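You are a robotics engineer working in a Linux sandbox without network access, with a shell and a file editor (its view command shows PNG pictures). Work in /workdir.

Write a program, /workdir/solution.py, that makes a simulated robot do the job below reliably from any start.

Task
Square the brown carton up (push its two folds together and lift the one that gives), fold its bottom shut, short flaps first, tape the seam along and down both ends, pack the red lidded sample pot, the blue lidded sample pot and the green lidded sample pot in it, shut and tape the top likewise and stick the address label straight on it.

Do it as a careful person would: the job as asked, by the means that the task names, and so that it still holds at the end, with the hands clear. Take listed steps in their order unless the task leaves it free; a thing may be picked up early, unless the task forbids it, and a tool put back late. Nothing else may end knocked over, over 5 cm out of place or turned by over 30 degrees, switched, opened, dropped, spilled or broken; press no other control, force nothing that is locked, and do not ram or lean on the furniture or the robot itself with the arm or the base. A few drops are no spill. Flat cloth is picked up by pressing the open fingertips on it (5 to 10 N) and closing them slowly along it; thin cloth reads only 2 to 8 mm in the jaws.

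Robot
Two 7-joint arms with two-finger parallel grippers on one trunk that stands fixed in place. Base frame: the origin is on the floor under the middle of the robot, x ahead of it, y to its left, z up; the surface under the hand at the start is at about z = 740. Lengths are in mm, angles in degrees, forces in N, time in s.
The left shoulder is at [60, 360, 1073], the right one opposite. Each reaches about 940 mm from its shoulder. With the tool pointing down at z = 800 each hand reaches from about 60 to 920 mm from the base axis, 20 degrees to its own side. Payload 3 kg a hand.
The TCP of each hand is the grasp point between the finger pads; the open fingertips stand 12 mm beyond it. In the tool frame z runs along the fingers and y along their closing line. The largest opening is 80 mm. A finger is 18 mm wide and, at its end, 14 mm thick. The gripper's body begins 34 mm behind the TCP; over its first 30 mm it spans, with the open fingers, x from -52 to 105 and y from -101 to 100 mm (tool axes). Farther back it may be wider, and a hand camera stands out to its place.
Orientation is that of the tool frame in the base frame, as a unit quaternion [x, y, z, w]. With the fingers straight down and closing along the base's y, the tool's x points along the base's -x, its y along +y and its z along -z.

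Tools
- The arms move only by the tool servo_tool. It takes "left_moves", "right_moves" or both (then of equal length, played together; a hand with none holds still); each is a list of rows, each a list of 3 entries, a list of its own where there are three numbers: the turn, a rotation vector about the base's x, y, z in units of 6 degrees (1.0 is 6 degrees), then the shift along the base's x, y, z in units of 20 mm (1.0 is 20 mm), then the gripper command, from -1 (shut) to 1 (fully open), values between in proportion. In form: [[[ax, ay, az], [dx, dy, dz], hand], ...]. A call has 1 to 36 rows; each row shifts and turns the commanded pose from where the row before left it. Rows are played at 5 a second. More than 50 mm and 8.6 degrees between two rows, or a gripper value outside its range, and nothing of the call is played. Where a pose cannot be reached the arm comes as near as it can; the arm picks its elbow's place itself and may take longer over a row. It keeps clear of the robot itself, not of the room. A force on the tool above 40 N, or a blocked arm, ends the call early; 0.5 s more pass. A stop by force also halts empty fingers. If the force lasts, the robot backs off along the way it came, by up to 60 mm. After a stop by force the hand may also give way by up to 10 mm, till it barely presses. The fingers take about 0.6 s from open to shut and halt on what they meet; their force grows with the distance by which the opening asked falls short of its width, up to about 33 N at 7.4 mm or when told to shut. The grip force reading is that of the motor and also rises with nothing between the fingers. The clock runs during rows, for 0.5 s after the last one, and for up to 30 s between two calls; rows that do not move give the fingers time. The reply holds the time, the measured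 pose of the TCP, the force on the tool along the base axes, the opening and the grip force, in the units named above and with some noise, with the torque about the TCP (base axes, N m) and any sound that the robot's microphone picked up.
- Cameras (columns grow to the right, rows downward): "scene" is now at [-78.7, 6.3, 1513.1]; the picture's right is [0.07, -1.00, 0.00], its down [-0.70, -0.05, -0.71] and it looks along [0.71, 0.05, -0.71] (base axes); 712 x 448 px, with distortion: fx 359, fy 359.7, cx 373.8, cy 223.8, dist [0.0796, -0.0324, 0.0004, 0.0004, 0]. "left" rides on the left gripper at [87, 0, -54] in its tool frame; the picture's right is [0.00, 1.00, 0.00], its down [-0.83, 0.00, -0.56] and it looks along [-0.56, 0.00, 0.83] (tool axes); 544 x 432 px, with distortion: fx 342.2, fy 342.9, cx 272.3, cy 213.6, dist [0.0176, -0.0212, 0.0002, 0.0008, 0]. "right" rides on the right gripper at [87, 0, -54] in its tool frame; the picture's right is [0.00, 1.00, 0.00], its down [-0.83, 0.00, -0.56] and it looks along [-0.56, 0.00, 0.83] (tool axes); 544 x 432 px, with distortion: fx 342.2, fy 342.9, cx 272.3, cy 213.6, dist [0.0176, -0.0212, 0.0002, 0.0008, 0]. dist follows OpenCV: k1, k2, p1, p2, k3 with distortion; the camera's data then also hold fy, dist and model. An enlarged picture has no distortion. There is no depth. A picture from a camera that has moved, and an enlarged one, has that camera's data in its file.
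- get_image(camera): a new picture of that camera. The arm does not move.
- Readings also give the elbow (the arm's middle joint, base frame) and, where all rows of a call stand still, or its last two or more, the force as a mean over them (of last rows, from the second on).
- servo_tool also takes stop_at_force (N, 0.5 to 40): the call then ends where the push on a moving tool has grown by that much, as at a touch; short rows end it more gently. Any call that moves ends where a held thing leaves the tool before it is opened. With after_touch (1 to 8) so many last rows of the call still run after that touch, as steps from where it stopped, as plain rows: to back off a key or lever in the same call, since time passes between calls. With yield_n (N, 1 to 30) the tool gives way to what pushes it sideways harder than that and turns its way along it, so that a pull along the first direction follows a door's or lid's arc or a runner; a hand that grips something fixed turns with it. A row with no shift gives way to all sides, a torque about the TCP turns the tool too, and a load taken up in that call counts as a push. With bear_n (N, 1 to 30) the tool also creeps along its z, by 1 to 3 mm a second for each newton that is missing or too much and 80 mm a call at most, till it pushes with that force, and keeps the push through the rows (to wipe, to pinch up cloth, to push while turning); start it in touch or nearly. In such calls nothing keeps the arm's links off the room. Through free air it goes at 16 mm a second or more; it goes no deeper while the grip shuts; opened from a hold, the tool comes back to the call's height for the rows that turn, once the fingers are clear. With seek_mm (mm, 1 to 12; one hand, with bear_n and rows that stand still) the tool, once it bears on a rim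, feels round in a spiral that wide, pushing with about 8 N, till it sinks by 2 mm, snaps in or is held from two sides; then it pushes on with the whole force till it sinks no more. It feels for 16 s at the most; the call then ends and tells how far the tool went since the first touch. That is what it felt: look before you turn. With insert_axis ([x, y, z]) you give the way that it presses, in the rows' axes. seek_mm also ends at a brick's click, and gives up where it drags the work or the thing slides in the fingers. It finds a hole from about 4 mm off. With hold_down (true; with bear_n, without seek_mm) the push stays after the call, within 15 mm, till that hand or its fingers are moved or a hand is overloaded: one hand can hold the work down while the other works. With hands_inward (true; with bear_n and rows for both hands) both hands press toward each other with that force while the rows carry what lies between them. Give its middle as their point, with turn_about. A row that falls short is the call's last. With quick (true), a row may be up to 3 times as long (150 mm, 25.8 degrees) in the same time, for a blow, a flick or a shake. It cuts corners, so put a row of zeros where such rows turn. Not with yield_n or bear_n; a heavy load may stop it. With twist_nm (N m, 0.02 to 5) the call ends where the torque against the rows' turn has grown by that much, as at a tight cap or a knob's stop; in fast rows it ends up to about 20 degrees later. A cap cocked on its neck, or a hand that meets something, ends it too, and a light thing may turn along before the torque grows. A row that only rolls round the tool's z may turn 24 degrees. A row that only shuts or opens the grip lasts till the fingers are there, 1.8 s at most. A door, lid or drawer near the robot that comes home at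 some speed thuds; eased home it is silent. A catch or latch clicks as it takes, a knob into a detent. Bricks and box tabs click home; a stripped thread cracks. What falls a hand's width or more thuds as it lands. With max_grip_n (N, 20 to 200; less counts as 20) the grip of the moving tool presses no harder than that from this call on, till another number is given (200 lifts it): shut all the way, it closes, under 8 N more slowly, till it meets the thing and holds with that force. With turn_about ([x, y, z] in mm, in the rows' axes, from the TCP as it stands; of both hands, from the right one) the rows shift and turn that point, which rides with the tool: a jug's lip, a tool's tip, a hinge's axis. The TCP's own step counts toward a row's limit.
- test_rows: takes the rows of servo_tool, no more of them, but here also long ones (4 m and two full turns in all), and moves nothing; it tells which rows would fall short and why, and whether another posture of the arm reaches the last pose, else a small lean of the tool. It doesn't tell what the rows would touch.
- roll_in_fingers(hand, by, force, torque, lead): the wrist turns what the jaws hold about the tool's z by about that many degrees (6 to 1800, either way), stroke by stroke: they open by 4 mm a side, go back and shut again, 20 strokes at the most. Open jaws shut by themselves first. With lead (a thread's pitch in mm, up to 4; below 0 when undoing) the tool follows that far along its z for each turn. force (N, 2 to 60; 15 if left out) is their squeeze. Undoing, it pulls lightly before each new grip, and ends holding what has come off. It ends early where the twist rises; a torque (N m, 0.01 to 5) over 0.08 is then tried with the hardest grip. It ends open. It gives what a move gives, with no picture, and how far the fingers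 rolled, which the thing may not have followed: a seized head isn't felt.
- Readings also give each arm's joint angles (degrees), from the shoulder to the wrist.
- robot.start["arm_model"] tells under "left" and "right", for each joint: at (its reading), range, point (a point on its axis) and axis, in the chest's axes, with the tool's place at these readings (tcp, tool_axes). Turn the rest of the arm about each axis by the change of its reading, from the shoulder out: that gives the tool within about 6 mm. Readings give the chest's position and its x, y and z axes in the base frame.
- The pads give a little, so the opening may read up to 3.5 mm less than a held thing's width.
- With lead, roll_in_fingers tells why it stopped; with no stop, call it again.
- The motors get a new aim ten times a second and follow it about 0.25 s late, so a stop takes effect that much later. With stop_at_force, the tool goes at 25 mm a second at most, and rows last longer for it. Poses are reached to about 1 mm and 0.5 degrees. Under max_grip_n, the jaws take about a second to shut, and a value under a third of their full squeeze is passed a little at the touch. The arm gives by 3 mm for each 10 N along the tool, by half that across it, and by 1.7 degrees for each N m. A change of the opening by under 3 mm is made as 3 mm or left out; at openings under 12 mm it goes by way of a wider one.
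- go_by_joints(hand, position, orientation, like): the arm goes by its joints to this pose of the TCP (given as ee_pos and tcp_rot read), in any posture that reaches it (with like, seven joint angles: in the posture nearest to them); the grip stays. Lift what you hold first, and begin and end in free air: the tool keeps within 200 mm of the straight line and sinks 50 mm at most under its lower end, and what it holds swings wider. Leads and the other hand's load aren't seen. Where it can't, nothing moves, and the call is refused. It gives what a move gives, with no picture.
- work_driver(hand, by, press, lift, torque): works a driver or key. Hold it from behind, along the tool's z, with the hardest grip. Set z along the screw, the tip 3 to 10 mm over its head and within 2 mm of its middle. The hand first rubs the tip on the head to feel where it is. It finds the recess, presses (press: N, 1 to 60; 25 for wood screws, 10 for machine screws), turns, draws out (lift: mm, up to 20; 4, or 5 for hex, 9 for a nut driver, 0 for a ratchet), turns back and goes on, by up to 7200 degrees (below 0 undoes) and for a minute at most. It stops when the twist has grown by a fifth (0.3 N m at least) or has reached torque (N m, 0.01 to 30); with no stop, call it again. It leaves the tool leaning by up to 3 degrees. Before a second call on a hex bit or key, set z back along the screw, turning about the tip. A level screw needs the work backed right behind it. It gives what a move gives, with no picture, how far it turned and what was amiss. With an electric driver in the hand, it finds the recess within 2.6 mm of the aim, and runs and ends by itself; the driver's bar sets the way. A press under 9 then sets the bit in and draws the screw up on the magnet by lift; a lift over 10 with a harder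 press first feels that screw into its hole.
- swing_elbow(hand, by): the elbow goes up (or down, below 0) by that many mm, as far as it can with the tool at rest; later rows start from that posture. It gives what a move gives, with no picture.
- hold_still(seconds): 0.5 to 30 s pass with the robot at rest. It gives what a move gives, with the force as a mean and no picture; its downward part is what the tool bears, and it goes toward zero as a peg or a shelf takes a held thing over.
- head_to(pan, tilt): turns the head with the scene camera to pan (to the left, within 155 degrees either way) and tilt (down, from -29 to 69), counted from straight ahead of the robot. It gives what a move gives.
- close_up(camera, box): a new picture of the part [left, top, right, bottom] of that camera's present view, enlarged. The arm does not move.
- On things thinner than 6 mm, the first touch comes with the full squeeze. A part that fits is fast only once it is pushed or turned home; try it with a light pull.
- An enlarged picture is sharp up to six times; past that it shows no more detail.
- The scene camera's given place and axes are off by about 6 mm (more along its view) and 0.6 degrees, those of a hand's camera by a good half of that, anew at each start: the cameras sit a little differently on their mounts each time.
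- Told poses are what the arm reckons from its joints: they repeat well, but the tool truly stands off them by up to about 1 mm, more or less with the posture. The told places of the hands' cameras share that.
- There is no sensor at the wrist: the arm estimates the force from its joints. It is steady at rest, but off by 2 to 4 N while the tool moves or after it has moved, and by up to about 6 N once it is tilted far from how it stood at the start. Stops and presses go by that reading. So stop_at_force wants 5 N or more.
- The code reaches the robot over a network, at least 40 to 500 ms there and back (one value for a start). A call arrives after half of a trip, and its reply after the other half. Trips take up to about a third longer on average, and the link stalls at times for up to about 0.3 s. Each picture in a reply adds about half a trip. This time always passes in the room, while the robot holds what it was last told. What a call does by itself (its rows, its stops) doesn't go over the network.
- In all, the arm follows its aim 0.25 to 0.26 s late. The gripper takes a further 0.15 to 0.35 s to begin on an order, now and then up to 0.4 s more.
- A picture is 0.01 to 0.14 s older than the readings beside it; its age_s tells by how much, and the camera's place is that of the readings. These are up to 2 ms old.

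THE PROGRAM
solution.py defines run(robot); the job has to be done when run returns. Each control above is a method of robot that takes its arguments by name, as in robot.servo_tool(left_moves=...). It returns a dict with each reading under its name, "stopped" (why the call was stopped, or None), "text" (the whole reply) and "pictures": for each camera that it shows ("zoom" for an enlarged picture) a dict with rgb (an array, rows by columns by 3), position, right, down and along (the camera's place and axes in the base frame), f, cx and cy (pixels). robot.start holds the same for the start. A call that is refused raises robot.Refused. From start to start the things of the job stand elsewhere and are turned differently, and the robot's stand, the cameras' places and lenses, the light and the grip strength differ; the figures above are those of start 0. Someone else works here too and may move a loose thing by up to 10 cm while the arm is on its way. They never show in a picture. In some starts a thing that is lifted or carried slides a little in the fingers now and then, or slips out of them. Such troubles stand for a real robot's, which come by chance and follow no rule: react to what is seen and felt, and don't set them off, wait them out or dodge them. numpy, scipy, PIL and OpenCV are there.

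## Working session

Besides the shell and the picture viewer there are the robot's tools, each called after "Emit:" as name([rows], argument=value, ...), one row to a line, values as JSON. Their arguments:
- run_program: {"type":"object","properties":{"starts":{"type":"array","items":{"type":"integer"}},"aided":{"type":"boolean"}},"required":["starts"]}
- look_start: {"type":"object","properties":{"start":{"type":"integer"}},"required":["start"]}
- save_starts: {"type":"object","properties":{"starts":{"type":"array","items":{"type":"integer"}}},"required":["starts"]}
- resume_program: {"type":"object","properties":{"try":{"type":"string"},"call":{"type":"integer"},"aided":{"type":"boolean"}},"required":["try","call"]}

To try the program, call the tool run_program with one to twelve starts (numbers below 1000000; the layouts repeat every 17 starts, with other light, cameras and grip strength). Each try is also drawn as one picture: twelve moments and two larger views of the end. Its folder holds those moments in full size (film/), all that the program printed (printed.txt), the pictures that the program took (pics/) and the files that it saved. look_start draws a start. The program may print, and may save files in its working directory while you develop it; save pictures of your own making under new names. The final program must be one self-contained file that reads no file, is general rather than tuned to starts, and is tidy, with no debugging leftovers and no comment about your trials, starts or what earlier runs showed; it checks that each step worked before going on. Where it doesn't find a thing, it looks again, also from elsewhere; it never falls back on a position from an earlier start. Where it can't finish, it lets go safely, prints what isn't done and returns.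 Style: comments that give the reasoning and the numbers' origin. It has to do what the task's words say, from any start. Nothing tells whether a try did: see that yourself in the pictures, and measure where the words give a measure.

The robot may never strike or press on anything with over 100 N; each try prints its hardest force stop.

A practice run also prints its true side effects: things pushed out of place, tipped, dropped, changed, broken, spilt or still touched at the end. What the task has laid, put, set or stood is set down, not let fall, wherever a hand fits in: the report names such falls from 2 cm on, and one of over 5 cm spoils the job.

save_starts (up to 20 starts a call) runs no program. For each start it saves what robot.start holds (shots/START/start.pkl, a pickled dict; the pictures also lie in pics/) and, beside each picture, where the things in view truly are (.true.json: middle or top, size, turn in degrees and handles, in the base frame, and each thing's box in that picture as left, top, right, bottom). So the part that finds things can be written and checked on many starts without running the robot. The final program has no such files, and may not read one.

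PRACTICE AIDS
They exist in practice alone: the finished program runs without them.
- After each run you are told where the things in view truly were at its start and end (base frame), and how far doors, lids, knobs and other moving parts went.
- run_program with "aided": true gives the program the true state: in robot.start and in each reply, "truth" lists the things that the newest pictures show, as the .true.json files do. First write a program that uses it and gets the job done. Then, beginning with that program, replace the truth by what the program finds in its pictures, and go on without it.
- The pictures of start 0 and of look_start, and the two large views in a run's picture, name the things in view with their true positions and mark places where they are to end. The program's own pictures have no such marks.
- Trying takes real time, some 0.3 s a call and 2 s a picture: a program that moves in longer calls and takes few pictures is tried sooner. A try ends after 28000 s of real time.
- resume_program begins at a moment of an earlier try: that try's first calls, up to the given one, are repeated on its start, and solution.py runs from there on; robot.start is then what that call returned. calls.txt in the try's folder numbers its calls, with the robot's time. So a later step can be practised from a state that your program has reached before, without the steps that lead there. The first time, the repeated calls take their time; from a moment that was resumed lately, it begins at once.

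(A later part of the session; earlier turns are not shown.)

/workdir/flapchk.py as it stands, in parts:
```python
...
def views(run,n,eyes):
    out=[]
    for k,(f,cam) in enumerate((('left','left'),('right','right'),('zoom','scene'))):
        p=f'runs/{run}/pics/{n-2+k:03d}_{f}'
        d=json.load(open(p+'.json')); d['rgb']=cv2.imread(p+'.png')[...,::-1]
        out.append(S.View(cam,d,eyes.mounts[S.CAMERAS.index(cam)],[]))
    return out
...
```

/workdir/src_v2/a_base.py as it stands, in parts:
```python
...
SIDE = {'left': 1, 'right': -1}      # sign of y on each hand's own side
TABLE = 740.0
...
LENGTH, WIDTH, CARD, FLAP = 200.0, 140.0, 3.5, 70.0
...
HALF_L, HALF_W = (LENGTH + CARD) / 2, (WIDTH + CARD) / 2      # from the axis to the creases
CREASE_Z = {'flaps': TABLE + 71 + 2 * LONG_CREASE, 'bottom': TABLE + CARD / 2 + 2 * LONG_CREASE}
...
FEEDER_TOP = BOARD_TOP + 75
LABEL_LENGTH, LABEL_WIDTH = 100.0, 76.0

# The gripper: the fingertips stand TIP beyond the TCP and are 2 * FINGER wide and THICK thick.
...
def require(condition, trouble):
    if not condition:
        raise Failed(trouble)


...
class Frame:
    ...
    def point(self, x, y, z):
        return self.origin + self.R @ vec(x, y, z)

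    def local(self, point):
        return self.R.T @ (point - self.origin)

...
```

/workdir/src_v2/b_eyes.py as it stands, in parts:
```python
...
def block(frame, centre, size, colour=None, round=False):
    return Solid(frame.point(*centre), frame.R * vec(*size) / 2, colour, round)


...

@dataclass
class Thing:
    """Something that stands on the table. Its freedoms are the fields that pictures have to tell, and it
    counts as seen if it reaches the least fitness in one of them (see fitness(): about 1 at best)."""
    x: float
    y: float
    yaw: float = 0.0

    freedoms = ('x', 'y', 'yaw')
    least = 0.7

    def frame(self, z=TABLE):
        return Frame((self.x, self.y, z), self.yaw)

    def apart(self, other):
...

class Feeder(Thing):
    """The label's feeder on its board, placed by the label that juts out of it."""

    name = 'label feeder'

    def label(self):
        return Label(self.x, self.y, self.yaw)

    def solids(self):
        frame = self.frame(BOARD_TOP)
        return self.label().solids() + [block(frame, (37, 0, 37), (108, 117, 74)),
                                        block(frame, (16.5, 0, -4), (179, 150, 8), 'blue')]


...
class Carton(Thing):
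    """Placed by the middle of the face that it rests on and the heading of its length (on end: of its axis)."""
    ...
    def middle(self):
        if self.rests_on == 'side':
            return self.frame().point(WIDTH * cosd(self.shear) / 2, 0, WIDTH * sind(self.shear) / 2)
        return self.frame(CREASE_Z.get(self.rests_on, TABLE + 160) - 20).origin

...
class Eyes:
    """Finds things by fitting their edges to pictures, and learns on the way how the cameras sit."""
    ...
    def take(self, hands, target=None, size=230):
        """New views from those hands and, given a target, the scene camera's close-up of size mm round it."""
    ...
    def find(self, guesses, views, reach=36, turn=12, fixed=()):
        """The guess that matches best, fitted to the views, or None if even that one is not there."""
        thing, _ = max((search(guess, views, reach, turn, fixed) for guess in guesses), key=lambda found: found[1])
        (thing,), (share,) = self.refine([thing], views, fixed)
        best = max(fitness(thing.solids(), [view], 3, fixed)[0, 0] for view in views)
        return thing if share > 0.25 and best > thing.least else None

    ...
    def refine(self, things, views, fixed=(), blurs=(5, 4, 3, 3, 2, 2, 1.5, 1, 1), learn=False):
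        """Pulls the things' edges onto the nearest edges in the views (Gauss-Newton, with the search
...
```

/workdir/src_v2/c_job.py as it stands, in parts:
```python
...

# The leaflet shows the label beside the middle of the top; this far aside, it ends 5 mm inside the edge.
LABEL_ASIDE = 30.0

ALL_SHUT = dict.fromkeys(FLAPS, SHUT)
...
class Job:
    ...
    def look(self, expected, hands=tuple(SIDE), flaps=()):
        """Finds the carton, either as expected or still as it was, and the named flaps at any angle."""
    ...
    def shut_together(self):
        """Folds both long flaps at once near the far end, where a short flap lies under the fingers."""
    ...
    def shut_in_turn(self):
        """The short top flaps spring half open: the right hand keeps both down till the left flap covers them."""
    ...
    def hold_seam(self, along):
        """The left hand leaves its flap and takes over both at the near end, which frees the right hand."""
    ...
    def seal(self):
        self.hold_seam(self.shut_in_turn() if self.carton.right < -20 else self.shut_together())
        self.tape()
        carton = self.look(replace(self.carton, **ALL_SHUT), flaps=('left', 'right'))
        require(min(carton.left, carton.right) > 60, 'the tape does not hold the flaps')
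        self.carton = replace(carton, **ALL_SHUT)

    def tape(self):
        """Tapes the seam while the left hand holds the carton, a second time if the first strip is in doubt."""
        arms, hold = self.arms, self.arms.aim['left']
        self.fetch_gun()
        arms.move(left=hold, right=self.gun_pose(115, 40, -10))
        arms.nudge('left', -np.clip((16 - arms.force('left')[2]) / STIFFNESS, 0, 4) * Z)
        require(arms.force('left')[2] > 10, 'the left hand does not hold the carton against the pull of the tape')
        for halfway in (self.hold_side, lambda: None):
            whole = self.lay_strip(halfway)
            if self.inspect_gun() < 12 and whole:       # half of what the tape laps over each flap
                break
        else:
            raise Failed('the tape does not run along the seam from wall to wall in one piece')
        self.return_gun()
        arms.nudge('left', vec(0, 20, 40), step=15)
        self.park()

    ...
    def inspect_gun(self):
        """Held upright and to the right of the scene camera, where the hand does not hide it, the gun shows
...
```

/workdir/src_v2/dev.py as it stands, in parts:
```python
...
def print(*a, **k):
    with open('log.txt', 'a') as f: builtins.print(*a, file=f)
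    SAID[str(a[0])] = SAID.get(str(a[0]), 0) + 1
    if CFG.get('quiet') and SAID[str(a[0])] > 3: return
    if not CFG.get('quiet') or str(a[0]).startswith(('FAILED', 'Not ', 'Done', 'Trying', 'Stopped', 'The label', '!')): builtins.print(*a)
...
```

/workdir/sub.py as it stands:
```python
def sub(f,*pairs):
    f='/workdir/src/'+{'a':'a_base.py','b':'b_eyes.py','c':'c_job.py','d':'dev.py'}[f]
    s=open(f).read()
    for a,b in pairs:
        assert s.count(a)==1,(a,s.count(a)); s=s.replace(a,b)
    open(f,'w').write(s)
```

```bash
cd /workdir && cat > e.py <<'E'
from sub import sub
sub('b',('''class Feeder(Thing):''','''@dataclass
class Tape(Thing):
    """A strip of tape, as far as it lies on the seam."""
    z: float = TABLE

    name = 'tape'
    freedoms = ('y', 'yaw')
    least = 0.53        # brown on brown, so only its edges count: one of them alone reaches about 0.35

    def solids(self):
        return [block(self.frame(self.z), (0, 0, 0), (LENGTH + 2 * CARD, TAPE_WIDTH, 0.2))]


class Feeder(Thing):'''))
sub('a',('''LABEL_LENGTH, LABEL_WIDTH = 100.0, 76.0
''','''LABEL_LENGTH, LABEL_WIDTH, TAPE_WIDTH = 100.0, 76.0, 48.0
'''))
sub('c',('''        self.hold_seam(self.shut_in_turn() if self.carton.right < -20 else self.shut_together())
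        self.tape()
        carton = self.look(replace(self.carton, **ALL_SHUT), flaps=('left', 'right'))
        require(min(carton.left, carton.right) > 60, 'the tape does not hold the flaps')
        self.carton = replace(carton, **ALL_SHUT)
''','''        """Shuts the long flaps and tapes them. They hold if both edges of the strip are seen to lie level,
        since a flap that sprang open would take its edge up with it."""
        self.hold_seam(self.shut_in_turn() if self.carton.right < -20 else self.shut_together())
        self.tape()
        carton = self.carton = replace(self.look(replace(self.carton, **ALL_SHUT)), **ALL_SHUT)
        seam = Tape(carton.x, carton.y, carton.yaw, CREASE_Z[carton.rests_on] + CARD / 2)
        strip = self.eyes.find([seam], self.eyes.take(SIDE, carton.middle()), 0, 6)
        require(strip, 'the tape does not hold the flaps')
        aside = max(abs(seam.frame().local(strip.frame().point(end, 0, 0))[1]) for end in (-HALF_L, HALF_L))
        require(aside < TAPE_ASIDE, 'the tape lies beside the seam')
        print(f'The tape lies within {aside:.0f} mm of the seam.')
'''),('''            if self.inspect_gun() < 12 and whole:       # half of what the tape laps over each flap
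''','''            if self.inspect_gun() < TAPE_ASIDE and whole:
'''),('''
# The leaflet shows''','''TAPE_ASIDE = TAPE_WIDTH / 4                       # at most: half of what the tape should lap over each flap

# The leaflet shows'''))
E
python3 e.py; tail -c 300 src/a_base.py | cat -A | tail -5; head -3 src/b_eyes.py; tail -3 src/b_eyes.py | cat -A; head -2 src/c_job.py; cat lg; grep -n -B14 -A3 "left the tool" runs/118_start30/log.txt | cut -c1-230 | head -40
```

```text
        turns = np.degrees((attitudes[1:] * attitudes[:-1].inv()).as_rotvec())$
        shift = (goal.p - start.p) / count$
        return [[(turn / 6).tolist(), (shift / 20).tolist(), goal.gap / 40 - 1] for turn in turns]$
$
$

# ------------------------------------------------------------------------------------------ shapes
# The sizes of the things are those that fit their pictures; only their places change from job to job.
        else:$
            self.mounts[:] = mounts$
        return things, found / np.maximum(sought, 30)$

# --------------------------------------------------------------------------------------------- job
#!/bin/bash
# lg run_start from_stage [n lines]
awk -v s="$2" '$1==s && $0 !~ /^ / {p=1} p' /workdir/runs/$1/log.txt | grep -v "   park" | sed 's/ tilt 90//; s/  */ /g' | cut -c1-${4:-200} | head -${3:-12}
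19-   fmax 9 8 
20-4 turn the seam toward the robot [call 78 t170]
21-   look turn_lengthwise flaps [610.3 -18.3 -0.7 86.9 90. 90. -1.5 -0. ] err [-0.4 -0.3 0.4 -0.6 -0.8 -1.5 -1.5 0.2] q 0.37
22-   fmax 2 3 
23-5 shut and tape the bottom [call 89 t194]
24-   look hold_seam flaps [610.2 -18.1 -0.6 87.4 90. 90. 41.9 90. ] err [-0.8 0.4 0.2 -0.2 -0.8 -1.4 -0.4 1.9] q 0.45
25-   look hold_seam flaps [610.4 -20.2 0.7 87.2 90. 90. 90. 90. ] err [-0.6 -0.4 0.4 -0.2 -0.7 -1.4 -0.3 -0.4] q 0.46
26-   joints right [34.2, -9.3, -29.4, 126.1, -5.2, 62.1, 7.5] -> [2.1, -8.3, 1.3, 126.9, 0.3, 61.4, 3.0] off [-0.5  0.   0. ] 1.9s 
27-   find approach tape gun [ 596.3 -381.3 0.8] err [-0.7 0.7 -0.2] q 0.77 best 0.74
28-   still tape gun [ 598.3 -381.5 1.1] err [1.3 0.5 0.1] q 0.68 d 2.1
29-    gun lifted [-1.2 -0.2  0.9] y 1 22.0 FL [ 1.2 -1.6 14.4] [608.0, -91.0, 866.0]
30-    gun aside [-1.8  0.3  1. ] y -0 22.0 FL [-1.7 -0.8 15.3] [608.0, -91.0, 866.0]
31-   in hand held [-1.8 0.6 1.4] q 0.52
32-    roller moved 4.8
33:! STOP 126 ('lay_strip', 1468) stopped in row 1 (right hand): the held thing left the tool; the comma [541.5, -19.0, 941.4] [-0.2, -0.3, 9.8] [0.17, 0.19, -0.02] [11.9, 16.8, 27.4, 124.3, -61.6, 28.5, 88.7] [209.8, 289.0, 1354.
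34:Trying again: stopped in row 1 (right hand): the held thing left the tool; the commanded pose is now the measured one.
35-   look attempt flaps [610.3 -16. -0.4 87. 90. 91.9 52.8 53.5] err [-0.5 0.3 0.2 -0.4 -0.7 0.5 -0.4 0.3] q 0.39
36-   look hold_seam flaps [610. -16.6 -0.4 87.2 90. 90. 52.3 90. ] err [-1. 0.4 0.2 -0.2 -0.7 -1.4 -0.9 -0.4] q 0.45
37-   look hold_seam flaps [609.8 -18.9 0.2 87.2 90. 90. 90. 90. ] err [-0.9 -0.4 0.5 -0.3 -0.7 -1.4 -0.4 -0.4] q 0.43
```

```bash
cd /workdir && sed -n 1462,1470p runs/118_start30/solution.py; sed -n 112,128p runs/118_start30/calls.txt | tr '\n' ';'; echo; sed -n 33p runs/118_start30/log.txt | cut -c1-900; grep -n "left the tool" runs/*/log.txt | cut -c1-140 | grep STOP; grep -n "def snap" -A12 src/dev.py | head -30
```

```text
        # a fifth of the way that the gun gives.
        roll((126, 30, -5), (126, tail, -5), step=20)
        free_force, free_torque = arms.force('right')[2], arms.torque('right')[1]
        x, far = 108, set()
        for z, deeper in ((tail, 24), (tail + 14, 12), (tail + 28, 6)):
            for x in range(x, x - deeper - 1, -6):
                if roll(*[(x, z + (112 - x) / 5, -5)] * 3):
                    break
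            far.update(arms.sounds)
112 241.6 s servo_tool;113 241.9 s get_image;114 243.7 s servo_tool;115 243.9 s get_image;116 246.3 s servo_tool;117 248.1 s servo_tool;118 251.4 s servo_tool;119 251.6 s get_image;120 257.6 s servo_tool;121 257.8 s get_image;122 258.1 s close_up;123 261.7 s servo_tool;124 262.6 s servo_tool;125 264.5 s servo_tool;126 265.6 s servo_tool;127 268.3 s servo_tool;128 273.8 s servo_tool;
! STOP 126 ('lay_strip', 1468) stopped in row 1 (right hand): the held thing left the tool; the comma [541.5, -19.0, 941.4] [-0.2, -0.3, 9.8] [0.17, 0.19, -0.02] [11.9, 16.8, 27.4, 124.3, -61.6, 28.5, 88.7] [209.8, 289.0, 1354.0] [782.6, -16.6, 1053.3] [2.0, -0.5, -0.8] [-0.02, -0.02, 0.21] [-0.1, 49.3, 19.0, 72.3, 82.5, 71.9, 64.7] [351.0, -334.0, 1220.1]
runs/057_start2/log.txt:34:   STOP 116 stopped in row 5 (right hand): the held thing left the tool; the commanded pose is now the measured o
runs/063_start2/log.txt:50:! STOP 212 ('pick', 878) stopped in row 5 (right hand): the held thing left the tool; the commanded pose is now t
runs/063_start8/log.txt:76:! STOP 298 ('pick', 878) stopped in row 9 (right hand): the held thing left the tool; the commanded pose is now t
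runs/064_start8/log.txt:8:! STOP 291 ('pick', 878) stopped in row 8 (right hand): the held thing left the tool; the commanded pose is now th
runs/068_start11/log.txt:56:! STOP 222 ('pick', 878) stopped in row 5 (right hand): the held thing left the tool; the commanded pose is now 
runs/095_start17/log.txt:47:! STOP 192 ('pick', 915) stopped in row 4 (right hand): the held thing left the tool; the comma [560.1, 380.3, 1
runs/097_start18/log.txt:7:! STOP 119 ('pick', 915) stopped in row 9 (right hand): the held thing left the tool; the comma [537.9, 11.0, 941
runs/100_start18/log.txt:37:! STOP 141 ('inspect_gun', 1427) stopped in row 12 (right hand): the held thing left the tool; the comm [605.4, 
runs/100_start25/log.txt:77:! STOP 287 ('pick', 924) stopped in row 11 (right hand): the held thing left the tool; the comm [534.5, -6.3, 87
runs/100_start26/log.txt:58:! STOP 222 ('pick', 924) stopped in row 5 (right hand): the held thing left the tool; the comma [560.0, 379.2, 1
runs/118_start30/log.txt:33:! STOP 126 ('lay_strip', 1468) stopped in row 1 (right hand): the held thing left the tool; the comma [541.5, -1
144:def snap(job, kind):
145-    a = job.arms; job.eyes.take(['right']); LOOKS[-1]['kind'] = kind
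146-    T = a.robot.T; R, p = a.attitude('right'), a.place('right')
147-    if kind.startswith('gun') and 'red tape gun' in T:
148-        g = T['red tape gun']; h, c = R.T @ (vec(*g['handles'][0]) - p), R.T @ (vec(*g['centre']) - p); d = h - c; yaw = -np.degrees(np.arctan2(d[2], d[0])); t = h - rot(Y, yaw) @ vec(GUN_GRIP, 0, -2); v = vec(t[0], t[2], yaw)
149-        ch = abs(v - GUN[0]).max() if kind != 'gun lifted' else abs(v).max() - 1; GUN[0] = v
150-        print('!   slid' if ch > 2.2 or abs(h[1]) > 3 else '   ', kind, v, 'y %.0f' % h[1], a.gap('right'), 'FL', a.force('left'), T.get('brown carton', {}).get('centre'))
151-    if kind.startswith('pot'):
152-        for n, t in T.items():
153-            if 'pot' in n and t['centre'][2] > 880: v = R.T @ (vec(*t['centre']) - p); print('!   slid' if abs(v - (-6.5, 0, 22)).max() > 4 else '   ', kind, v, t.get('tilt'), a.gap('right'))
154-Job.snap = snap
155-@wrap(Arms, 'move')
156-def _(old, s, *a, **k):
```

```bash
cd /workdir && cp solution.py solution_v2.py && python3 - <<'E'
for f in ('src/a_base.py','src/b_eyes.py'):
    s=open(f).read().rstrip('\n')+'\n\n'; open(f,'w').write(s)
E
./mk final && diff solution_v2.py solution.py; awk 'length>120' solution.py | wc -l; cat > tapeboth.py <<'E'
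import glob,os,numpy as np
from flapchk import S,views
from multiprocessing import Pool
import tapechk,tapeneg
def one(a):
    run,n,rests=a
    eyes=S.Eyes(None); V=views(run,n,eyes)
    c=eyes.find([S.Carton(605,-20,0,rests,**S.ALL_SHUT)],V,170,24)
    if not c: return '-'
    (c,),sh=eyes.refine([c],V,learn=True)
    seam=S.Tape(c.x,c.y,c.yaw,S.CREASE_Z[rests]+S.CARD/2)
    strip=eyes.find([seam],V,0,6)
    return '%.1f'%max(abs(seam.frame().local(strip.frame().point(e,0,0))[1]) for e in(-S.HALF_L,S.HALF_L)) if strip else 'no'
if __name__=='__main__':
    with Pool(4) as p:
        print(p.map(one,tapechk.jobs)); print([(j[0],j[1],r) for j,r in zip(tapeneg.jobs,p.map(one,tapeneg.jobs)) if r!='-'])
E
OMP_NUM_THREADS=1 python3 tapeboth.py
```

```text
31c31
< LABEL_LENGTH, LABEL_WIDTH = 100.0, 76.0
---
> LABEL_LENGTH, LABEL_WIDTH, TAPE_WIDTH = 100.0, 76.0, 48.0
237d236
< 
298a298,310
> @dataclass
> class Tape(Thing):
>     """A strip of tape, as far as it lies on the seam."""
>     z: float = TABLE
> 
>     name = 'tape'
>     freedoms = ('y', 'yaw')
>     least = 0.53        # brown on brown, so only its edges count: one of them alone reaches about 0.35
> 
>     def solids(self):
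>         return [block(self.frame(self.z), (0, 0, 0), (LENGTH + 2 * CARD, TAPE_WIDTH, 0.2))]
> 
> 
754a767
> 
774a788
> TAPE_ASIDE = TAPE_WIDTH / 4                       # at most: half of what the tape should lap over each flap
1383a1398,1399
>         """Shuts the long flaps and tapes them. They hold if both edges of the strip are seen to lie level,
>         since a flap that sprang open would take its edge up with it."""
1386,1388c1402,1408
<         carton = self.look(replace(self.carton, **ALL_SHUT), flaps=('left', 'right'))
<         require(min(carton.left, carton.right) > 60, 'the tape does not hold the flaps')
<         self.carton = replace(carton, **ALL_SHUT)
---
>         carton = self.carton = replace(self.look(replace(self.carton, **ALL_SHUT)), **ALL_SHUT)
>         seam = Tape(carton.x, carton.y, carton.yaw, CREASE_Z[carton.rests_on] + CARD / 2)
>         strip = self.eyes.find([seam], self.eyes.take(SIDE, carton.middle()), 0, 6)
>         require(strip, 'the tape does not hold the flaps')
>         aside = max(abs(seam.frame().local(strip.frame().point(end, 0, 0))[1]) for end in (-HALF_L, HALF_L))
>         require(aside < TAPE_ASIDE, 'the tape lies beside the seam')
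>         print(f'The tape lies within {aside:.0f} mm of the seam.')
1399c1419
<             if self.inspect_gun() < 12 and whole:       # half of what the tape laps over each flap
---
>             if self.inspect_gun() < TAPE_ASIDE and whole:
0
['2.1', '1.4', '1.3', '1.1', '1.1', '0.5', '1.2', '0.9', '1.2', '0.8', '1.4', '1.0', '1.1', '1.1', '0.8', '2.1', '0.5', '0.8', '1.0', '0.9', '0.6', '0.7', '0.9', '0.7', '1.0', '1.3', '0.6', '2.0', '1.6', '1.2', '0.8', '0.9', '1.7', '1.0', '0.9']
[('117_start36', 172, 'no'), ('117_start36', 231, 'no'), ('110_start29', 181, '0.6'), ('110_start29', 203, 'no'), ('118_start38', 111, 'no'), ('118_start38', 183, '1.1'), ('118_start38', 205, 'no'), ('118_start30', 112, 'no'), ('118_start30', 161, 'no'), ('100_start18', 112, 'no'), ('100_start18', 179, '1.1'), ('100_start18', 220, '1.0'), ('110_start30', 179, '0.4'), ('110_start30', 201, 'no'), ('121_start47', 117, 'no'), ('121_start47', 188, '1.1'), ('121_start47', 210, 'no'), ('121_start52', 117, 'no'), ('121_start52', 187, '0.9'), ('121_start52', 199, 'no'), ('121_start52', 210, 'no')]
```

Emit:
run_program(starts=[57,59,60,61,62,63,64,65,66,67,72,75])

```text
start 57: the program ran to its end; ended at 824 s after 368 calls; force stops 0; side effects: none; picture: runs/122_start57/film.png
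truly, at the start (base frame, mm): brown carton middle [690.0, 52.0, 742.0], turned -93.0 degrees; red lidded sample pot middle [574.0, -245.0, 770.0], turned -87.0 degrees; brown carton inside top [641.0, 54.0, 813.0], turned -93.0 degrees; blue lidded sample pot middle [654.0, -240.0, 770.0], turned -87.0 degrees; green lidded sample pot middle [734.0, -236.0, 770.0], turned -87.0 degrees; address label middle [723.0, 316.0, 823.0], turned -128.0 degrees; red tape gun middle [699.0, -362.0, 777.0], turned 3.0 degrees; sample board middle [704.0, -322.0, 744.0], turned -87.0 degrees; brown carton right bottom flap middle [595.0, -114.0, 744.0], turned to -0.0 degrees (shut 90.0, open 0.0); brown carton right wall middle [682.0, -118.0, 744.0], turned to 2.0 degrees (shut 90.0, open 0.0); brown carton back bottom flap middle [593.0, -83.0, 751.0], turned to 0.0 degrees (shut 90.0, open 0.0); brown carton back wall middle [684.0, -88.0, 751.0], turned to 178.0 degrees (shut 90.0, open 0.0); brown carton left bottom flap middle [605.0, 86.0, 748.0], turned to 0.0 degrees (shut 90.0, open 0.0); brown carton right top flap middle [770.0, -122.0, 744.0], turned to -0.0 degrees (shut 90.0, open 0.0); brown carton back top flap middle [775.0, -92.0, 751.0], turned to 0.0 degrees (shut 90.0, open 0.0); brown carton front bottom flap middle [599.0, 56.0, 742.0], turned to 0.0 degrees (shut 90.0, open 0.0)
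truly, at the end (base frame, mm): brown carton middle [659.0, -93.0, 797.0], turned 177.0 degrees; address label middle [659.0, 8.0, 855.0], turned -93.0 degrees; red tape gun middle [690.0, -362.0, 777.0], turned 3.0 degrees; label feeder middle [750.0, 295.0, 785.0], turned -128.0 degrees; sample board middle [705.0, -322.0, 745.0], turned -87.0 degrees; brown carton front top flap middle [661.0, -58.0, 853.0], turned to 90.2 degrees (shut 90.0, open 0.0); label board middle [738.0, 305.0, 744.0], turned -128.0 degrees; brown carton right top flap middle [593.0, -17.0, 849.0], turned to 90.0 degrees (shut 90.0, open 0.0); brown carton left top flap middle [725.0, -26.0, 849.0], turned to 90.0 degrees (shut 90.0, open 0.0); brown carton right wall middle [557.0, -17.0, 797.0], turned to 87.3 degrees (shut 90.0, open 0.0); brown carton back top flap middle [657.0, 15.0, 853.0], turned to 90.3 degrees (shut 90.0, open 0.0); brown carton back wall middle [659.0, 50.0, 797.0], turned to 92.7 degrees (shut 90.0, open 0.0)
truly, parts that move: brown carton right bottom flap turns from 90 (shut) to 0 (open) degrees: -0 at the start, -0 to 172 on the way, 89.7 at the end; brown carton right wall turns from 90 (shut) to 0 (open) degrees: 2 at the start, 2 to 135 on the way, 87.3 at the end; brown carton back bottom flap turns from 90 (shut) to 0 (open) degrees: 0 at the start, 0 to 90.4 on the way, 90 at the end; brown carton back wall turns from 90 (shut) to 0 (open) degrees: 178 at the start, 45 to 178 on the way, 92.7 at the end; brown carton left bottom flap turns from 90 (shut) to 0 (open) degrees: 0 at the start, 0 to 172 on the way, 89.7 at the end; brown carton right top flap turns from 90 (shut) to 0 (open) degrees: -0 at the start, -110.8 to 139.2 on the way, 90 at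 the end; brown carton back top flap turns from 90 (shut) to 0 (open) degrees: 0 at the start, -124.5 to 90.5 on the way, 90.3 at the end; brown carton front bottom flap turns from 90 (shut) to 0 (open) degrees: 0 at the start, -0.4 to 90.3 on the way, 90 at the end
The tape lies within 0 mm of the seam.
The tape lies within 1 mm of the seam.
The label lies 0 degrees off the line of the carton.
Done.

start 59: the program ran to its end; ended at 858 s after 371 calls; force stops 0; side effects: none; picture: runs/122_start59/film.png
truly, at the start (base frame, mm): brown carton middle [674.0, 63.0, 742.0], turned -93.0 degrees; red lidded sample pot middle [583.0, -229.0, 770.0], turned -91.0 degrees; brown carton inside top [625.0, 65.0, 813.0], turned -93.0 degrees; blue lidded sample pot middle [663.0, -230.0, 770.0], turned -91.0 degrees; green lidded sample pot middle [743.0, -231.0, 770.0], turned -91.0 degrees; address label middle [691.0, 291.0, 823.0], turned -55.0 degrees; red tape gun middle [700.0, -355.0, 777.0], turned -1.0 degrees; sample board middle [707.0, -316.0, 744.0], turned -91.0 degrees; label feeder middle [718.0, 310.0, 785.0], turned -55.0 degrees; brown carton right wall middle [667.0, -107.0, 744.0], turned to 2.0 degrees (shut 90.0, open 0.0); brown carton right bottom flap middle [579.0, -103.0, 744.0], turned to -0.0 degrees (shut 90.0, open 0.0); brown carton back wall middle [668.0, -77.0, 751.0], turned to 178.0 degrees (shut 90.0, open 0.0); brown carton right top flap middle [754.0, -111.0, 744.0], turned to -0.0 degrees (shut 90.0, open 0.0); brown carton back bottom flap middle [577.0, -73.0, 751.0], turned to 0.0 degrees (shut 90.0, open 0.0); brown carton left bottom flap middle [588.0, 97.0, 748.0], turned to 0.0 degrees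 (shut 90.0, open 0.0); label board middle [705.0, 300.0, 744.0], turned -55.0 degrees
truly, at the end (base frame, mm): brown carton middle [656.0, -79.0, 797.0], turned 176.0 degrees; address label middle [661.0, 20.0, 855.0], turned -95.0 degrees; label feeder middle [719.0, 310.0, 785.0], turned -55.0 degrees; red tape gun middle [698.0, -352.0, 777.0], turned -2.0 degrees; sample board middle [707.0, -316.0, 744.0], turned -91.0 degrees; label board middle [706.0, 301.0, 744.0], turned -55.0 degrees; brown carton front top flap middle [659.0, -44.0, 853.0], turned to 90.2 degrees (shut 90.0, open 0.0); brown carton right top flap middle [592.0, -1.0, 849.0], turned to 89.9 degrees (shut 90.0, open 0.0); brown carton left top flap middle [724.0, -14.0, 849.0], turned to 89.9 degrees (shut 90.0, open 0.0); brown carton back top flap middle [658.0, 29.0, 853.0], turned to 90.3 degrees (shut 90.0, open 0.0); brown carton back wall middle [660.0, 64.0, 797.0], turned to 92.8 degrees (shut 90.0, open 0.0); brown carton right wall middle [557.0, 0.0, 797.0], turned to 87.2 degrees (shut 90.0, open 0.0)
truly, parts that move: brown carton right wall turns from 90 (shut) to 0 (open) degrees: 2 at the start, 2 to 135 on the way, 87.2 at the end; brown carton right bottom flap turns from 90 (shut) to 0 (open) degrees: -0 at the start, -0 to 172 on the way, 89.7 at the end; brown carton back wall turns from 90 (shut) to 0 (open) degrees: 178 at the start, 45 to 178 on the way, 92.8 at the end; brown carton right top flap turns from 90 (shut) to 0 (open) degrees: -0 at the start, -107.7 to 136.7 on the way, 89.9 at the end; brown carton back bottom flap turns from 90 (shut) to 0 (open) degrees: 0 at the start, 0 to 90.4 on the way, 90 at the end; brown carton left bottom flap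 turns from 90 (shut) to 0 (open) degrees: 0 at the start, 0 to 172 on the way, 89.7 at the end; brown carton left wall turns from 90 (shut) to 0 (open) degrees: 2 at the start, 2 to 135 on the way, 87.2 at the end; brown carton front bottom flap turns from 90 (shut) to 0 (open) degrees: 0 at the start, -0.1 to 90.4 on the way, 90 at the end
The tape lies within 1 mm of the seam.
The tape lies within 1 mm of the seam.
The label lies 1 degrees off the line of the carton.
Done.

start 60: the program ran to its end; ended at 848 s after 378 calls; force stops 0; side effects: none; picture: runs/122_start60/film.png
truly, at the start (base frame, mm): brown carton middle [698.0, 63.0, 742.0], turned -86.0 degrees; red lidded sample pot middle [574.0, -222.0, 770.0], turned -86.0 degrees; brown carton inside top [648.0, 60.0, 813.0], turned -86.0 degrees; blue lidded sample pot middle [653.0, -217.0, 770.0], turned -86.0 degrees; green lidded sample pot middle [733.0, -212.0, 770.0], turned -86.0 degrees; address label middle [684.0, 302.0, 823.0], turned -88.0 degrees; label feeder middle [717.0, 303.0, 785.0], turned -88.0 degrees; label board middle [701.0, 303.0, 744.0], turned -88.0 degrees; brown carton left bottom flap middle [608.0, 88.0, 748.0], turned to 0.0 degrees (shut 90.0, open 0.0); brown carton left wall middle [696.0, 93.0, 748.0], turned to 2.0 degrees (shut 90.0, open 0.0); red tape gun middle [700.0, -339.0, 777.0], turned 4.0 degrees; brown carton front bottom flap middle [606.0, 58.0, 742.0], turned to 0.0 degrees (shut 90.0, open 0.0); brown carton left top flap middle [783.0, 99.0, 748.0], turned to 0.0 degrees (shut 90.0, open 0.0); sample board middle [704.0, -299.0, 744.0], turned -86.0 degrees; brown carton front top flap middle [789.0, 69.0,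 742.0], turned to 0.0 degrees (shut 90.0, open 0.0); brown carton right bottom flap middle [621.0, -112.0, 744.0], turned to -0.0 degrees (shut 90.0, open 0.0)
truly, at the end (base frame, mm): brown carton middle [659.0, -72.0, 797.0], turned 177.0 degrees; address label middle [660.0, 28.0, 855.0], turned -93.0 degrees; red tape gun middle [692.0, -337.0, 777.0], turned 3.0 degrees; label feeder middle [717.0, 303.0, 785.0], turned -88.0 degrees; sample board middle [705.0, -300.0, 745.0], turned -86.0 degrees; label board middle [701.0, 303.0, 744.0], turned -88.0 degrees; brown carton front top flap middle [661.0, -36.0, 853.0], turned to 90.2 degrees (shut 90.0, open 0.0); brown carton right top flap middle [593.0, 5.0, 849.0], turned to 89.9 degrees (shut 90.0, open 0.0); brown carton back top flap middle [658.0, 36.0, 853.0], turned to 90.3 degrees (shut 90.0, open 0.0); brown carton back wall middle [659.0, 72.0, 797.0], turned to 92.8 degrees (shut 90.0, open 0.0); brown carton left top flap middle [725.0, -5.0, 849.0], turned to 89.9 degrees (shut 90.0, open 0.0); brown carton right wall middle [557.0, 5.0, 797.0], turned to 87.2 degrees (shut 90.0, open 0.0)
truly, parts that move: brown carton left bottom flap turns from 90 (shut) to 0 (open) degrees: 0 at the start, 0 to 172 on the way, 89.7 at the end; brown carton left wall turns from 90 (shut) to 0 (open) degrees: 2 at the start, 2 to 135 on the way, 87.2 at the end; brown carton front bottom flap turns from 90 (shut) to 0 (open) degrees: 0 at the start, -0.3 to 90.4 on the way, 90 at the end; brown carton left top flap turns from 90 (shut) to 0 (open) degrees: 0 at the start, -111.5 to 137.4 on the way, 89.9 at the end; brown carton front top flap turns from 90 (shut) to 0 (open) degrees: 0 at the start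, -123.8 to 90.3 on the way, 90.2 at the end; brown carton right bottom flap turns from 90 (shut) to 0 (open) degrees: -0 at the start, -0 to 172 on the way, 89.7 at the end; brown carton back bottom flap turns from 90 (shut) to 0 (open) degrees: 0 at the start, 0 to 90.4 on the way, 90 at the end; brown carton right wall turns from 90 (shut) to 0 (open) degrees: 2 at the start, 2 to 135 on the way, 87.2 at the end
The tape lies within 1 mm of the seam.
The tape lies within 1 mm of the seam.
The label lies 0 degrees off the line of the carton.
Done.

start 61: the program ran to its end; ended at 928 s after 388 calls; force stops 0; side effects: none; picture: runs/122_start61/film.png
truly, at the start (base frame, mm): brown carton middle [675.0, 57.0, 742.0], turned -92.0 degrees; red lidded sample pot middle [587.0, -212.0, 770.0], turned -92.0 degrees; brown carton inside top [626.0, 59.0, 813.0], turned -92.0 degrees; blue lidded sample pot middle [667.0, -215.0, 770.0], turned -92.0 degrees; green lidded sample pot middle [746.0, -218.0, 770.0], turned -92.0 degrees; address label middle [757.0, 294.0, 823.0], turned -97.0 degrees; brown carton right bottom flap middle [583.0, -110.0, 744.0], turned to -0.0 degrees (shut 90.0, open 0.0); brown carton back bottom flap middle [580.0, -80.0, 751.0], turned to 0.0 degrees (shut 90.0, open 0.0); brown carton left bottom flap middle [589.0, 90.0, 748.0], turned to 0.0 degrees (shut 90.0, open 0.0); brown carton left wall middle [676.0, 87.0, 748.0], turned to 2.0 degrees (shut 90.0, open 0.0); brown carton right wall middle [671.0, -113.0, 744.0], turned to 2.0 degrees (shut 90.0, open 0.0); brown carton back wall middle [672.0, -83.0, 751.0], turned to 178.0 degrees (shut 90.0, open 0.0); brown carton front bottom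 flap middle [584.0, 60.0, 742.0], turned to 0.0 degrees (shut 90.0, open 0.0); red tape gun middle [700.0, -341.0, 777.0], turned -2.0 degrees; sample board middle [708.0, -302.0, 744.0], turned -92.0 degrees; label feeder middle [790.0, 290.0, 785.0], turned -97.0 degrees
truly, at the end (base frame, mm): brown carton middle [650.0, -62.0, 797.0], turned 173.0 degrees; address label middle [659.0, 37.0, 855.0], turned -98.0 degrees; red tape gun middle [693.0, -338.0, 777.0], turned -3.0 degrees; sample board middle [706.0, -304.0, 744.0], turned -93.0 degrees; label feeder middle [790.0, 290.0, 785.0], turned -97.0 degrees; brown carton front top flap middle [655.0, -27.0, 853.0], turned to 90.2 degrees (shut 90.0, open 0.0); label board middle [774.0, 292.0, 744.0], turned -97.0 degrees; brown carton back top flap middle [658.0, 45.0, 853.0], turned to 90.2 degrees (shut 90.0, open 0.0); brown carton right top flap middle [591.0, 19.0, 849.0], turned to 89.9 degrees (shut 90.0, open 0.0); brown carton back wall middle [662.0, 81.0, 797.0], turned to 92.8 degrees (shut 90.0, open 0.0); brown carton left top flap middle [722.0, -1.0, 849.0], turned to 89.9 degrees (shut 90.0, open 0.0)
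truly, parts that move: brown carton right bottom flap turns from 90 (shut) to 0 (open) degrees: -0 at the start, -0 to 172 on the way, 89.7 at the end; brown carton back bottom flap turns from 90 (shut) to 0 (open) degrees: 0 at the start, 0 to 90.4 on the way, 90 at the end; brown carton left bottom flap turns from 90 (shut) to 0 (open) degrees: 0 at the start, 0 to 172 on the way, 89.7 at the end; brown carton left wall turns from 90 (shut) to 0 (open) degrees: 2 at the start, 2 to 135 on the way, 87.2 at the end; brown carton right wall turns from 90 (shut) to 0 (open) degrees: 2 at the start, 2 to 135 on the way, 87.2 at the end; brown carton back wall turns from 90 (shut) to 0 (open) degrees: 178 at the start, 45 to 178 on the way, 92.8 at the end; brown carton front bottom flap turns from 90 (shut) to 0 (open) degrees: 0 at the start, -0.1 to 90.4 on the way, 90 at the end; brown carton right top flap turns from 90 (shut) to 0 (open) degrees: -0 at the start, -109.8 to 135.7 on the way, 89.9 at the end
The tape lies within 1 mm of the seam.
Trying again: the tape gun is not in the hand.
The tape lies within 0 mm of the seam.
Trying again: it found no way there; nothing moved.
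The label lies 0 degrees off the line of the carton.
Done.

start 62: the program ran to its end; ended at 893 s after 407 calls; force stops 0; side effects: none; picture: runs/122_start62/film.png
truly, at the start (base frame, mm): brown carton middle [705.0, 62.0, 742.0], turned -96.0 degrees; red lidded sample pot middle [589.0, -216.0, 770.0], turned -93.0 degrees; brown carton inside top [656.0, 66.0, 813.0], turned -96.0 degrees; blue lidded sample pot middle [669.0, -221.0, 770.0], turned -93.0 degrees; green lidded sample pot middle [749.0, -225.0, 770.0], turned -93.0 degrees; address label middle [675.0, 279.0, 823.0], turned -78.0 degrees; brown carton left bottom flap middle [621.0, 100.0, 748.0], turned to 0.0 degrees (shut 90.0, open 0.0); label feeder middle [707.0, 286.0, 785.0], turned -78.0 degrees; brown carton right bottom flap middle [602.0, -99.0, 744.0], turned to -0.0 degrees (shut 90.0, open 0.0); brown carton front bottom flap middle [614.0, 70.0, 742.0], turned to 0.0 degrees (shut 90.0, open 0.0); brown carton back bottom flap middle [601.0, -69.0, 751.0], turned to 0.0 degrees (shut 90.0, open 0.0); brown carton left wall middle [708.0, 92.0, 748.0], turned to 2.0 degrees (shut 90.0, open 0.0); red tape gun middle [700.0, -347.0, 777.0], turned -3.0 degrees; sample board middle [709.0, -308.0, 744.0], turned -93.0 degrees; label board middle [691.0, 282.0, 744.0], turned -78.0 degrees; brown carton right wall middle [689.0, -108.0, 744.0], turned to 2.0 degrees (shut 90.0, open 0.0)
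truly, at the end (base frame, mm): brown carton middle [590.0, -44.0, 797.0], turned 172.0 degrees; red lidded sample pot middle [625.0, -16.0, 768.0], turned -113.0 degrees; blue lidded sample pot middle [645.0, 45.0, 769.0], turned -72.0 degrees; address label middle [675.0, 279.0, 823.0], turned -78.0 degrees; brown carton front top flap middle [586.0, -76.0, 869.0], turned to -62.9 degrees (shut 90.0, open 0.0); label feeder middle [707.0, 286.0, 785.0], turned -78.0 degrees; red tape gun middle [706.0, -344.0, 777.0], turned -4.0 degrees; brown carton back top flap middle [600.0, 77.0, 881.0], turned to 39.1 degrees (shut 90.0, open 0.0); sample board middle [709.0, -309.0, 744.0], turned -93.0 degrees; label board middle [691.0, 282.0, 744.0], turned -78.0 degrees; brown carton back wall middle [603.0, 99.0, 797.0], turned to 92.7 degrees (shut 90.0, open 0.0); brown carton right top flap middle [531.0, 38.0, 850.0], turned to 88.3 degrees (shut 90.0, open 0.0); brown carton left top flap middle [662.0, 17.0, 854.0], turned to 82.5 degrees (shut 90.0, open 0.0); brown carton right wall middle [495.0, 41.0, 797.0], turned to 87.3 degrees (shut 90.0, open 0.0)
truly, parts that move: brown carton left bottom flap turns from 90 (shut) to 0 (open) degrees: 0 at the start, 0 to 172 on the way, 89.7 at the end; brown carton right bottom flap turns from 90 (shut) to 0 (open) degrees: -0 at the start, -0 to 172 on the way, 89.7 at the end; brown carton front bottom flap turns from 90 (shut) to 0 (open) degrees: 0 at the start, 0 to 90.4 on the way, 90 at the end; brown carton back bottom flap turns from 90 (shut) to 0 (open) degrees: 0 at the start, 0 to 90.4 on the way, 90 at the end; brown carton left wall turns from 90 (shut) to 0 (open) degrees: 2 at the start, 2 to 135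 on the way, 87.3 at the end; brown carton right wall turns from 90 (shut) to 0 (open) degrees: 2 at the start, 2 to 135 on the way, 87.3 at the end; brown carton back wall turns from 90 (shut) to 0 (open) degrees: 178 at the start, 45 to 178 on the way, 92.7 at the end; brown carton right top flap turns from 90 (shut) to 0 (open) degrees: -0 at the start, -109.1 to 135.3 on the way, 88.3 at the end
The tape lies within 1 mm of the seam.
Trying again: the tape does not take on the far wall.
Trying again: the tape does not take on the far wall.
Stopped, as the tape does not take on the far wall. Not done: shut and tape the top; lay the label on; press the label down; push the carton back from the edge.

start 63: the program ran to its end; ended at 815 s after 369 calls; force stops 0; side effects: none; picture: runs/122_start63/film.png
truly, at the start (base frame, mm): brown carton middle [693.0, 78.0, 742.0], turned -85.0 degrees; red lidded sample pot middle [580.0, -227.0, 770.0], turned -88.0 degrees; brown carton inside top [643.0, 73.0, 813.0], turned -85.0 degrees; blue lidded sample pot middle [660.0, -224.0, 770.0], turned -88.0 degrees; green lidded sample pot middle [739.0, -222.0, 770.0], turned -88.0 degrees; address label middle [728.0, 318.0, 823.0], turned -111.0 degrees; red tape gun middle [701.0, -348.0, 777.0], turned 2.0 degrees; sample board middle [708.0, -308.0, 744.0], turned -88.0 degrees; brown carton left bottom flap middle [603.0, 100.0, 748.0], turned to 0.0 degrees (shut 90.0, open 0.0); brown carton left wall middle [690.0, 108.0, 748.0], turned to 2.0 degrees (shut 90.0, open 0.0); brown carton front bottom flap middle [602.0, 70.0, 742.0], turned to 0.0 degrees (shut 90.0, open 0.0); brown carton right bottom flap middle [621.0,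 -99.0, 744.0], turned to -0.0 degrees (shut 90.0, open 0.0); label feeder middle [758.0, 306.0, 785.0], turned -111.0 degrees; brown carton back bottom flap middle [614.0, -70.0, 751.0], turned to 0.0 degrees (shut 90.0, open 0.0); brown carton right wall middle [708.0, -92.0, 744.0], turned to 2.0 degrees (shut 90.0, open 0.0); brown carton left top flap middle [777.0, 115.0, 748.0], turned to 0.0 degrees (shut 90.0, open 0.0)
truly, at the end (base frame, mm): brown carton middle [656.0, -74.0, 797.0], turned 175.0 degrees; address label middle [660.0, 25.0, 855.0], turned -95.0 degrees; red tape gun middle [696.0, -343.0, 777.0], turned 1.0 degrees; label feeder middle [759.0, 305.0, 785.0], turned -111.0 degrees; sample board middle [708.0, -308.0, 744.0], turned -88.0 degrees; brown carton front top flap middle [659.0, -39.0, 853.0], turned to 90.1 degrees (shut 90.0, open 0.0); label board middle [744.0, 311.0, 744.0], turned -111.0 degrees; brown carton right top flap middle [593.0, 5.0, 849.0], turned to 89.9 degrees (shut 90.0, open 0.0); brown carton back top flap middle [659.0, 34.0, 853.0], turned to 90.2 degrees (shut 90.0, open 0.0); brown carton left top flap middle [725.0, -10.0, 849.0], turned to 89.9 degrees (shut 90.0, open 0.0); brown carton back wall middle [662.0, 69.0, 797.0], turned to 92.8 degrees (shut 90.0, open 0.0); brown carton right wall middle [558.0, 6.0, 797.0], turned to 87.2 degrees (shut 90.0, open 0.0)
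truly, parts that move: brown carton left bottom flap turns from 90 (shut) to 0 (open) degrees: 0 at the start, 0 to 172 on the way, 89.7 at the end; brown carton left wall turns from 90 (shut) to 0 (open) degrees: 2 at the start, 2 to 135 on the way, 87.2 at the end; brown carton front bottom flap turns from 90 (shut) to 0 (open) degrees: 0 at the start, -0.2 to 90.4 on the way, 90 at the end; brown carton right bottom flap turns from 90 (shut) to 0 (open) degrees: -0 at the start, -0 to 172 on the way, 89.7 at the end; brown carton back bottom flap turns from 90 (shut) to 0 (open) degrees: 0 at the start, 0 to 90.4 on the way, 90 at the end; brown carton right wall turns from 90 (shut) to 0 (open) degrees: 2 at the start, 2 to 135 on the way, 87.2 at the end; brown carton left top flap turns from 90 (shut) to 0 (open) degrees: 0 at the start, -108.2 to 137.9 on the way, 89.9 at the end; brown carton back wall turns from 90 (shut) to 0 (open) degrees: 178 at the start, 45 to 178 on the way, 92.8 at the end
The tape lies within 1 mm of the seam.
The tape lies within 0 mm of the seam.
The label lies 0 degrees off the line of the carton.
Done.

start 64: the program ran to its end; ended at 822 s after 369 calls; force stops 0; side effects: none; picture: runs/122_start64/film.png
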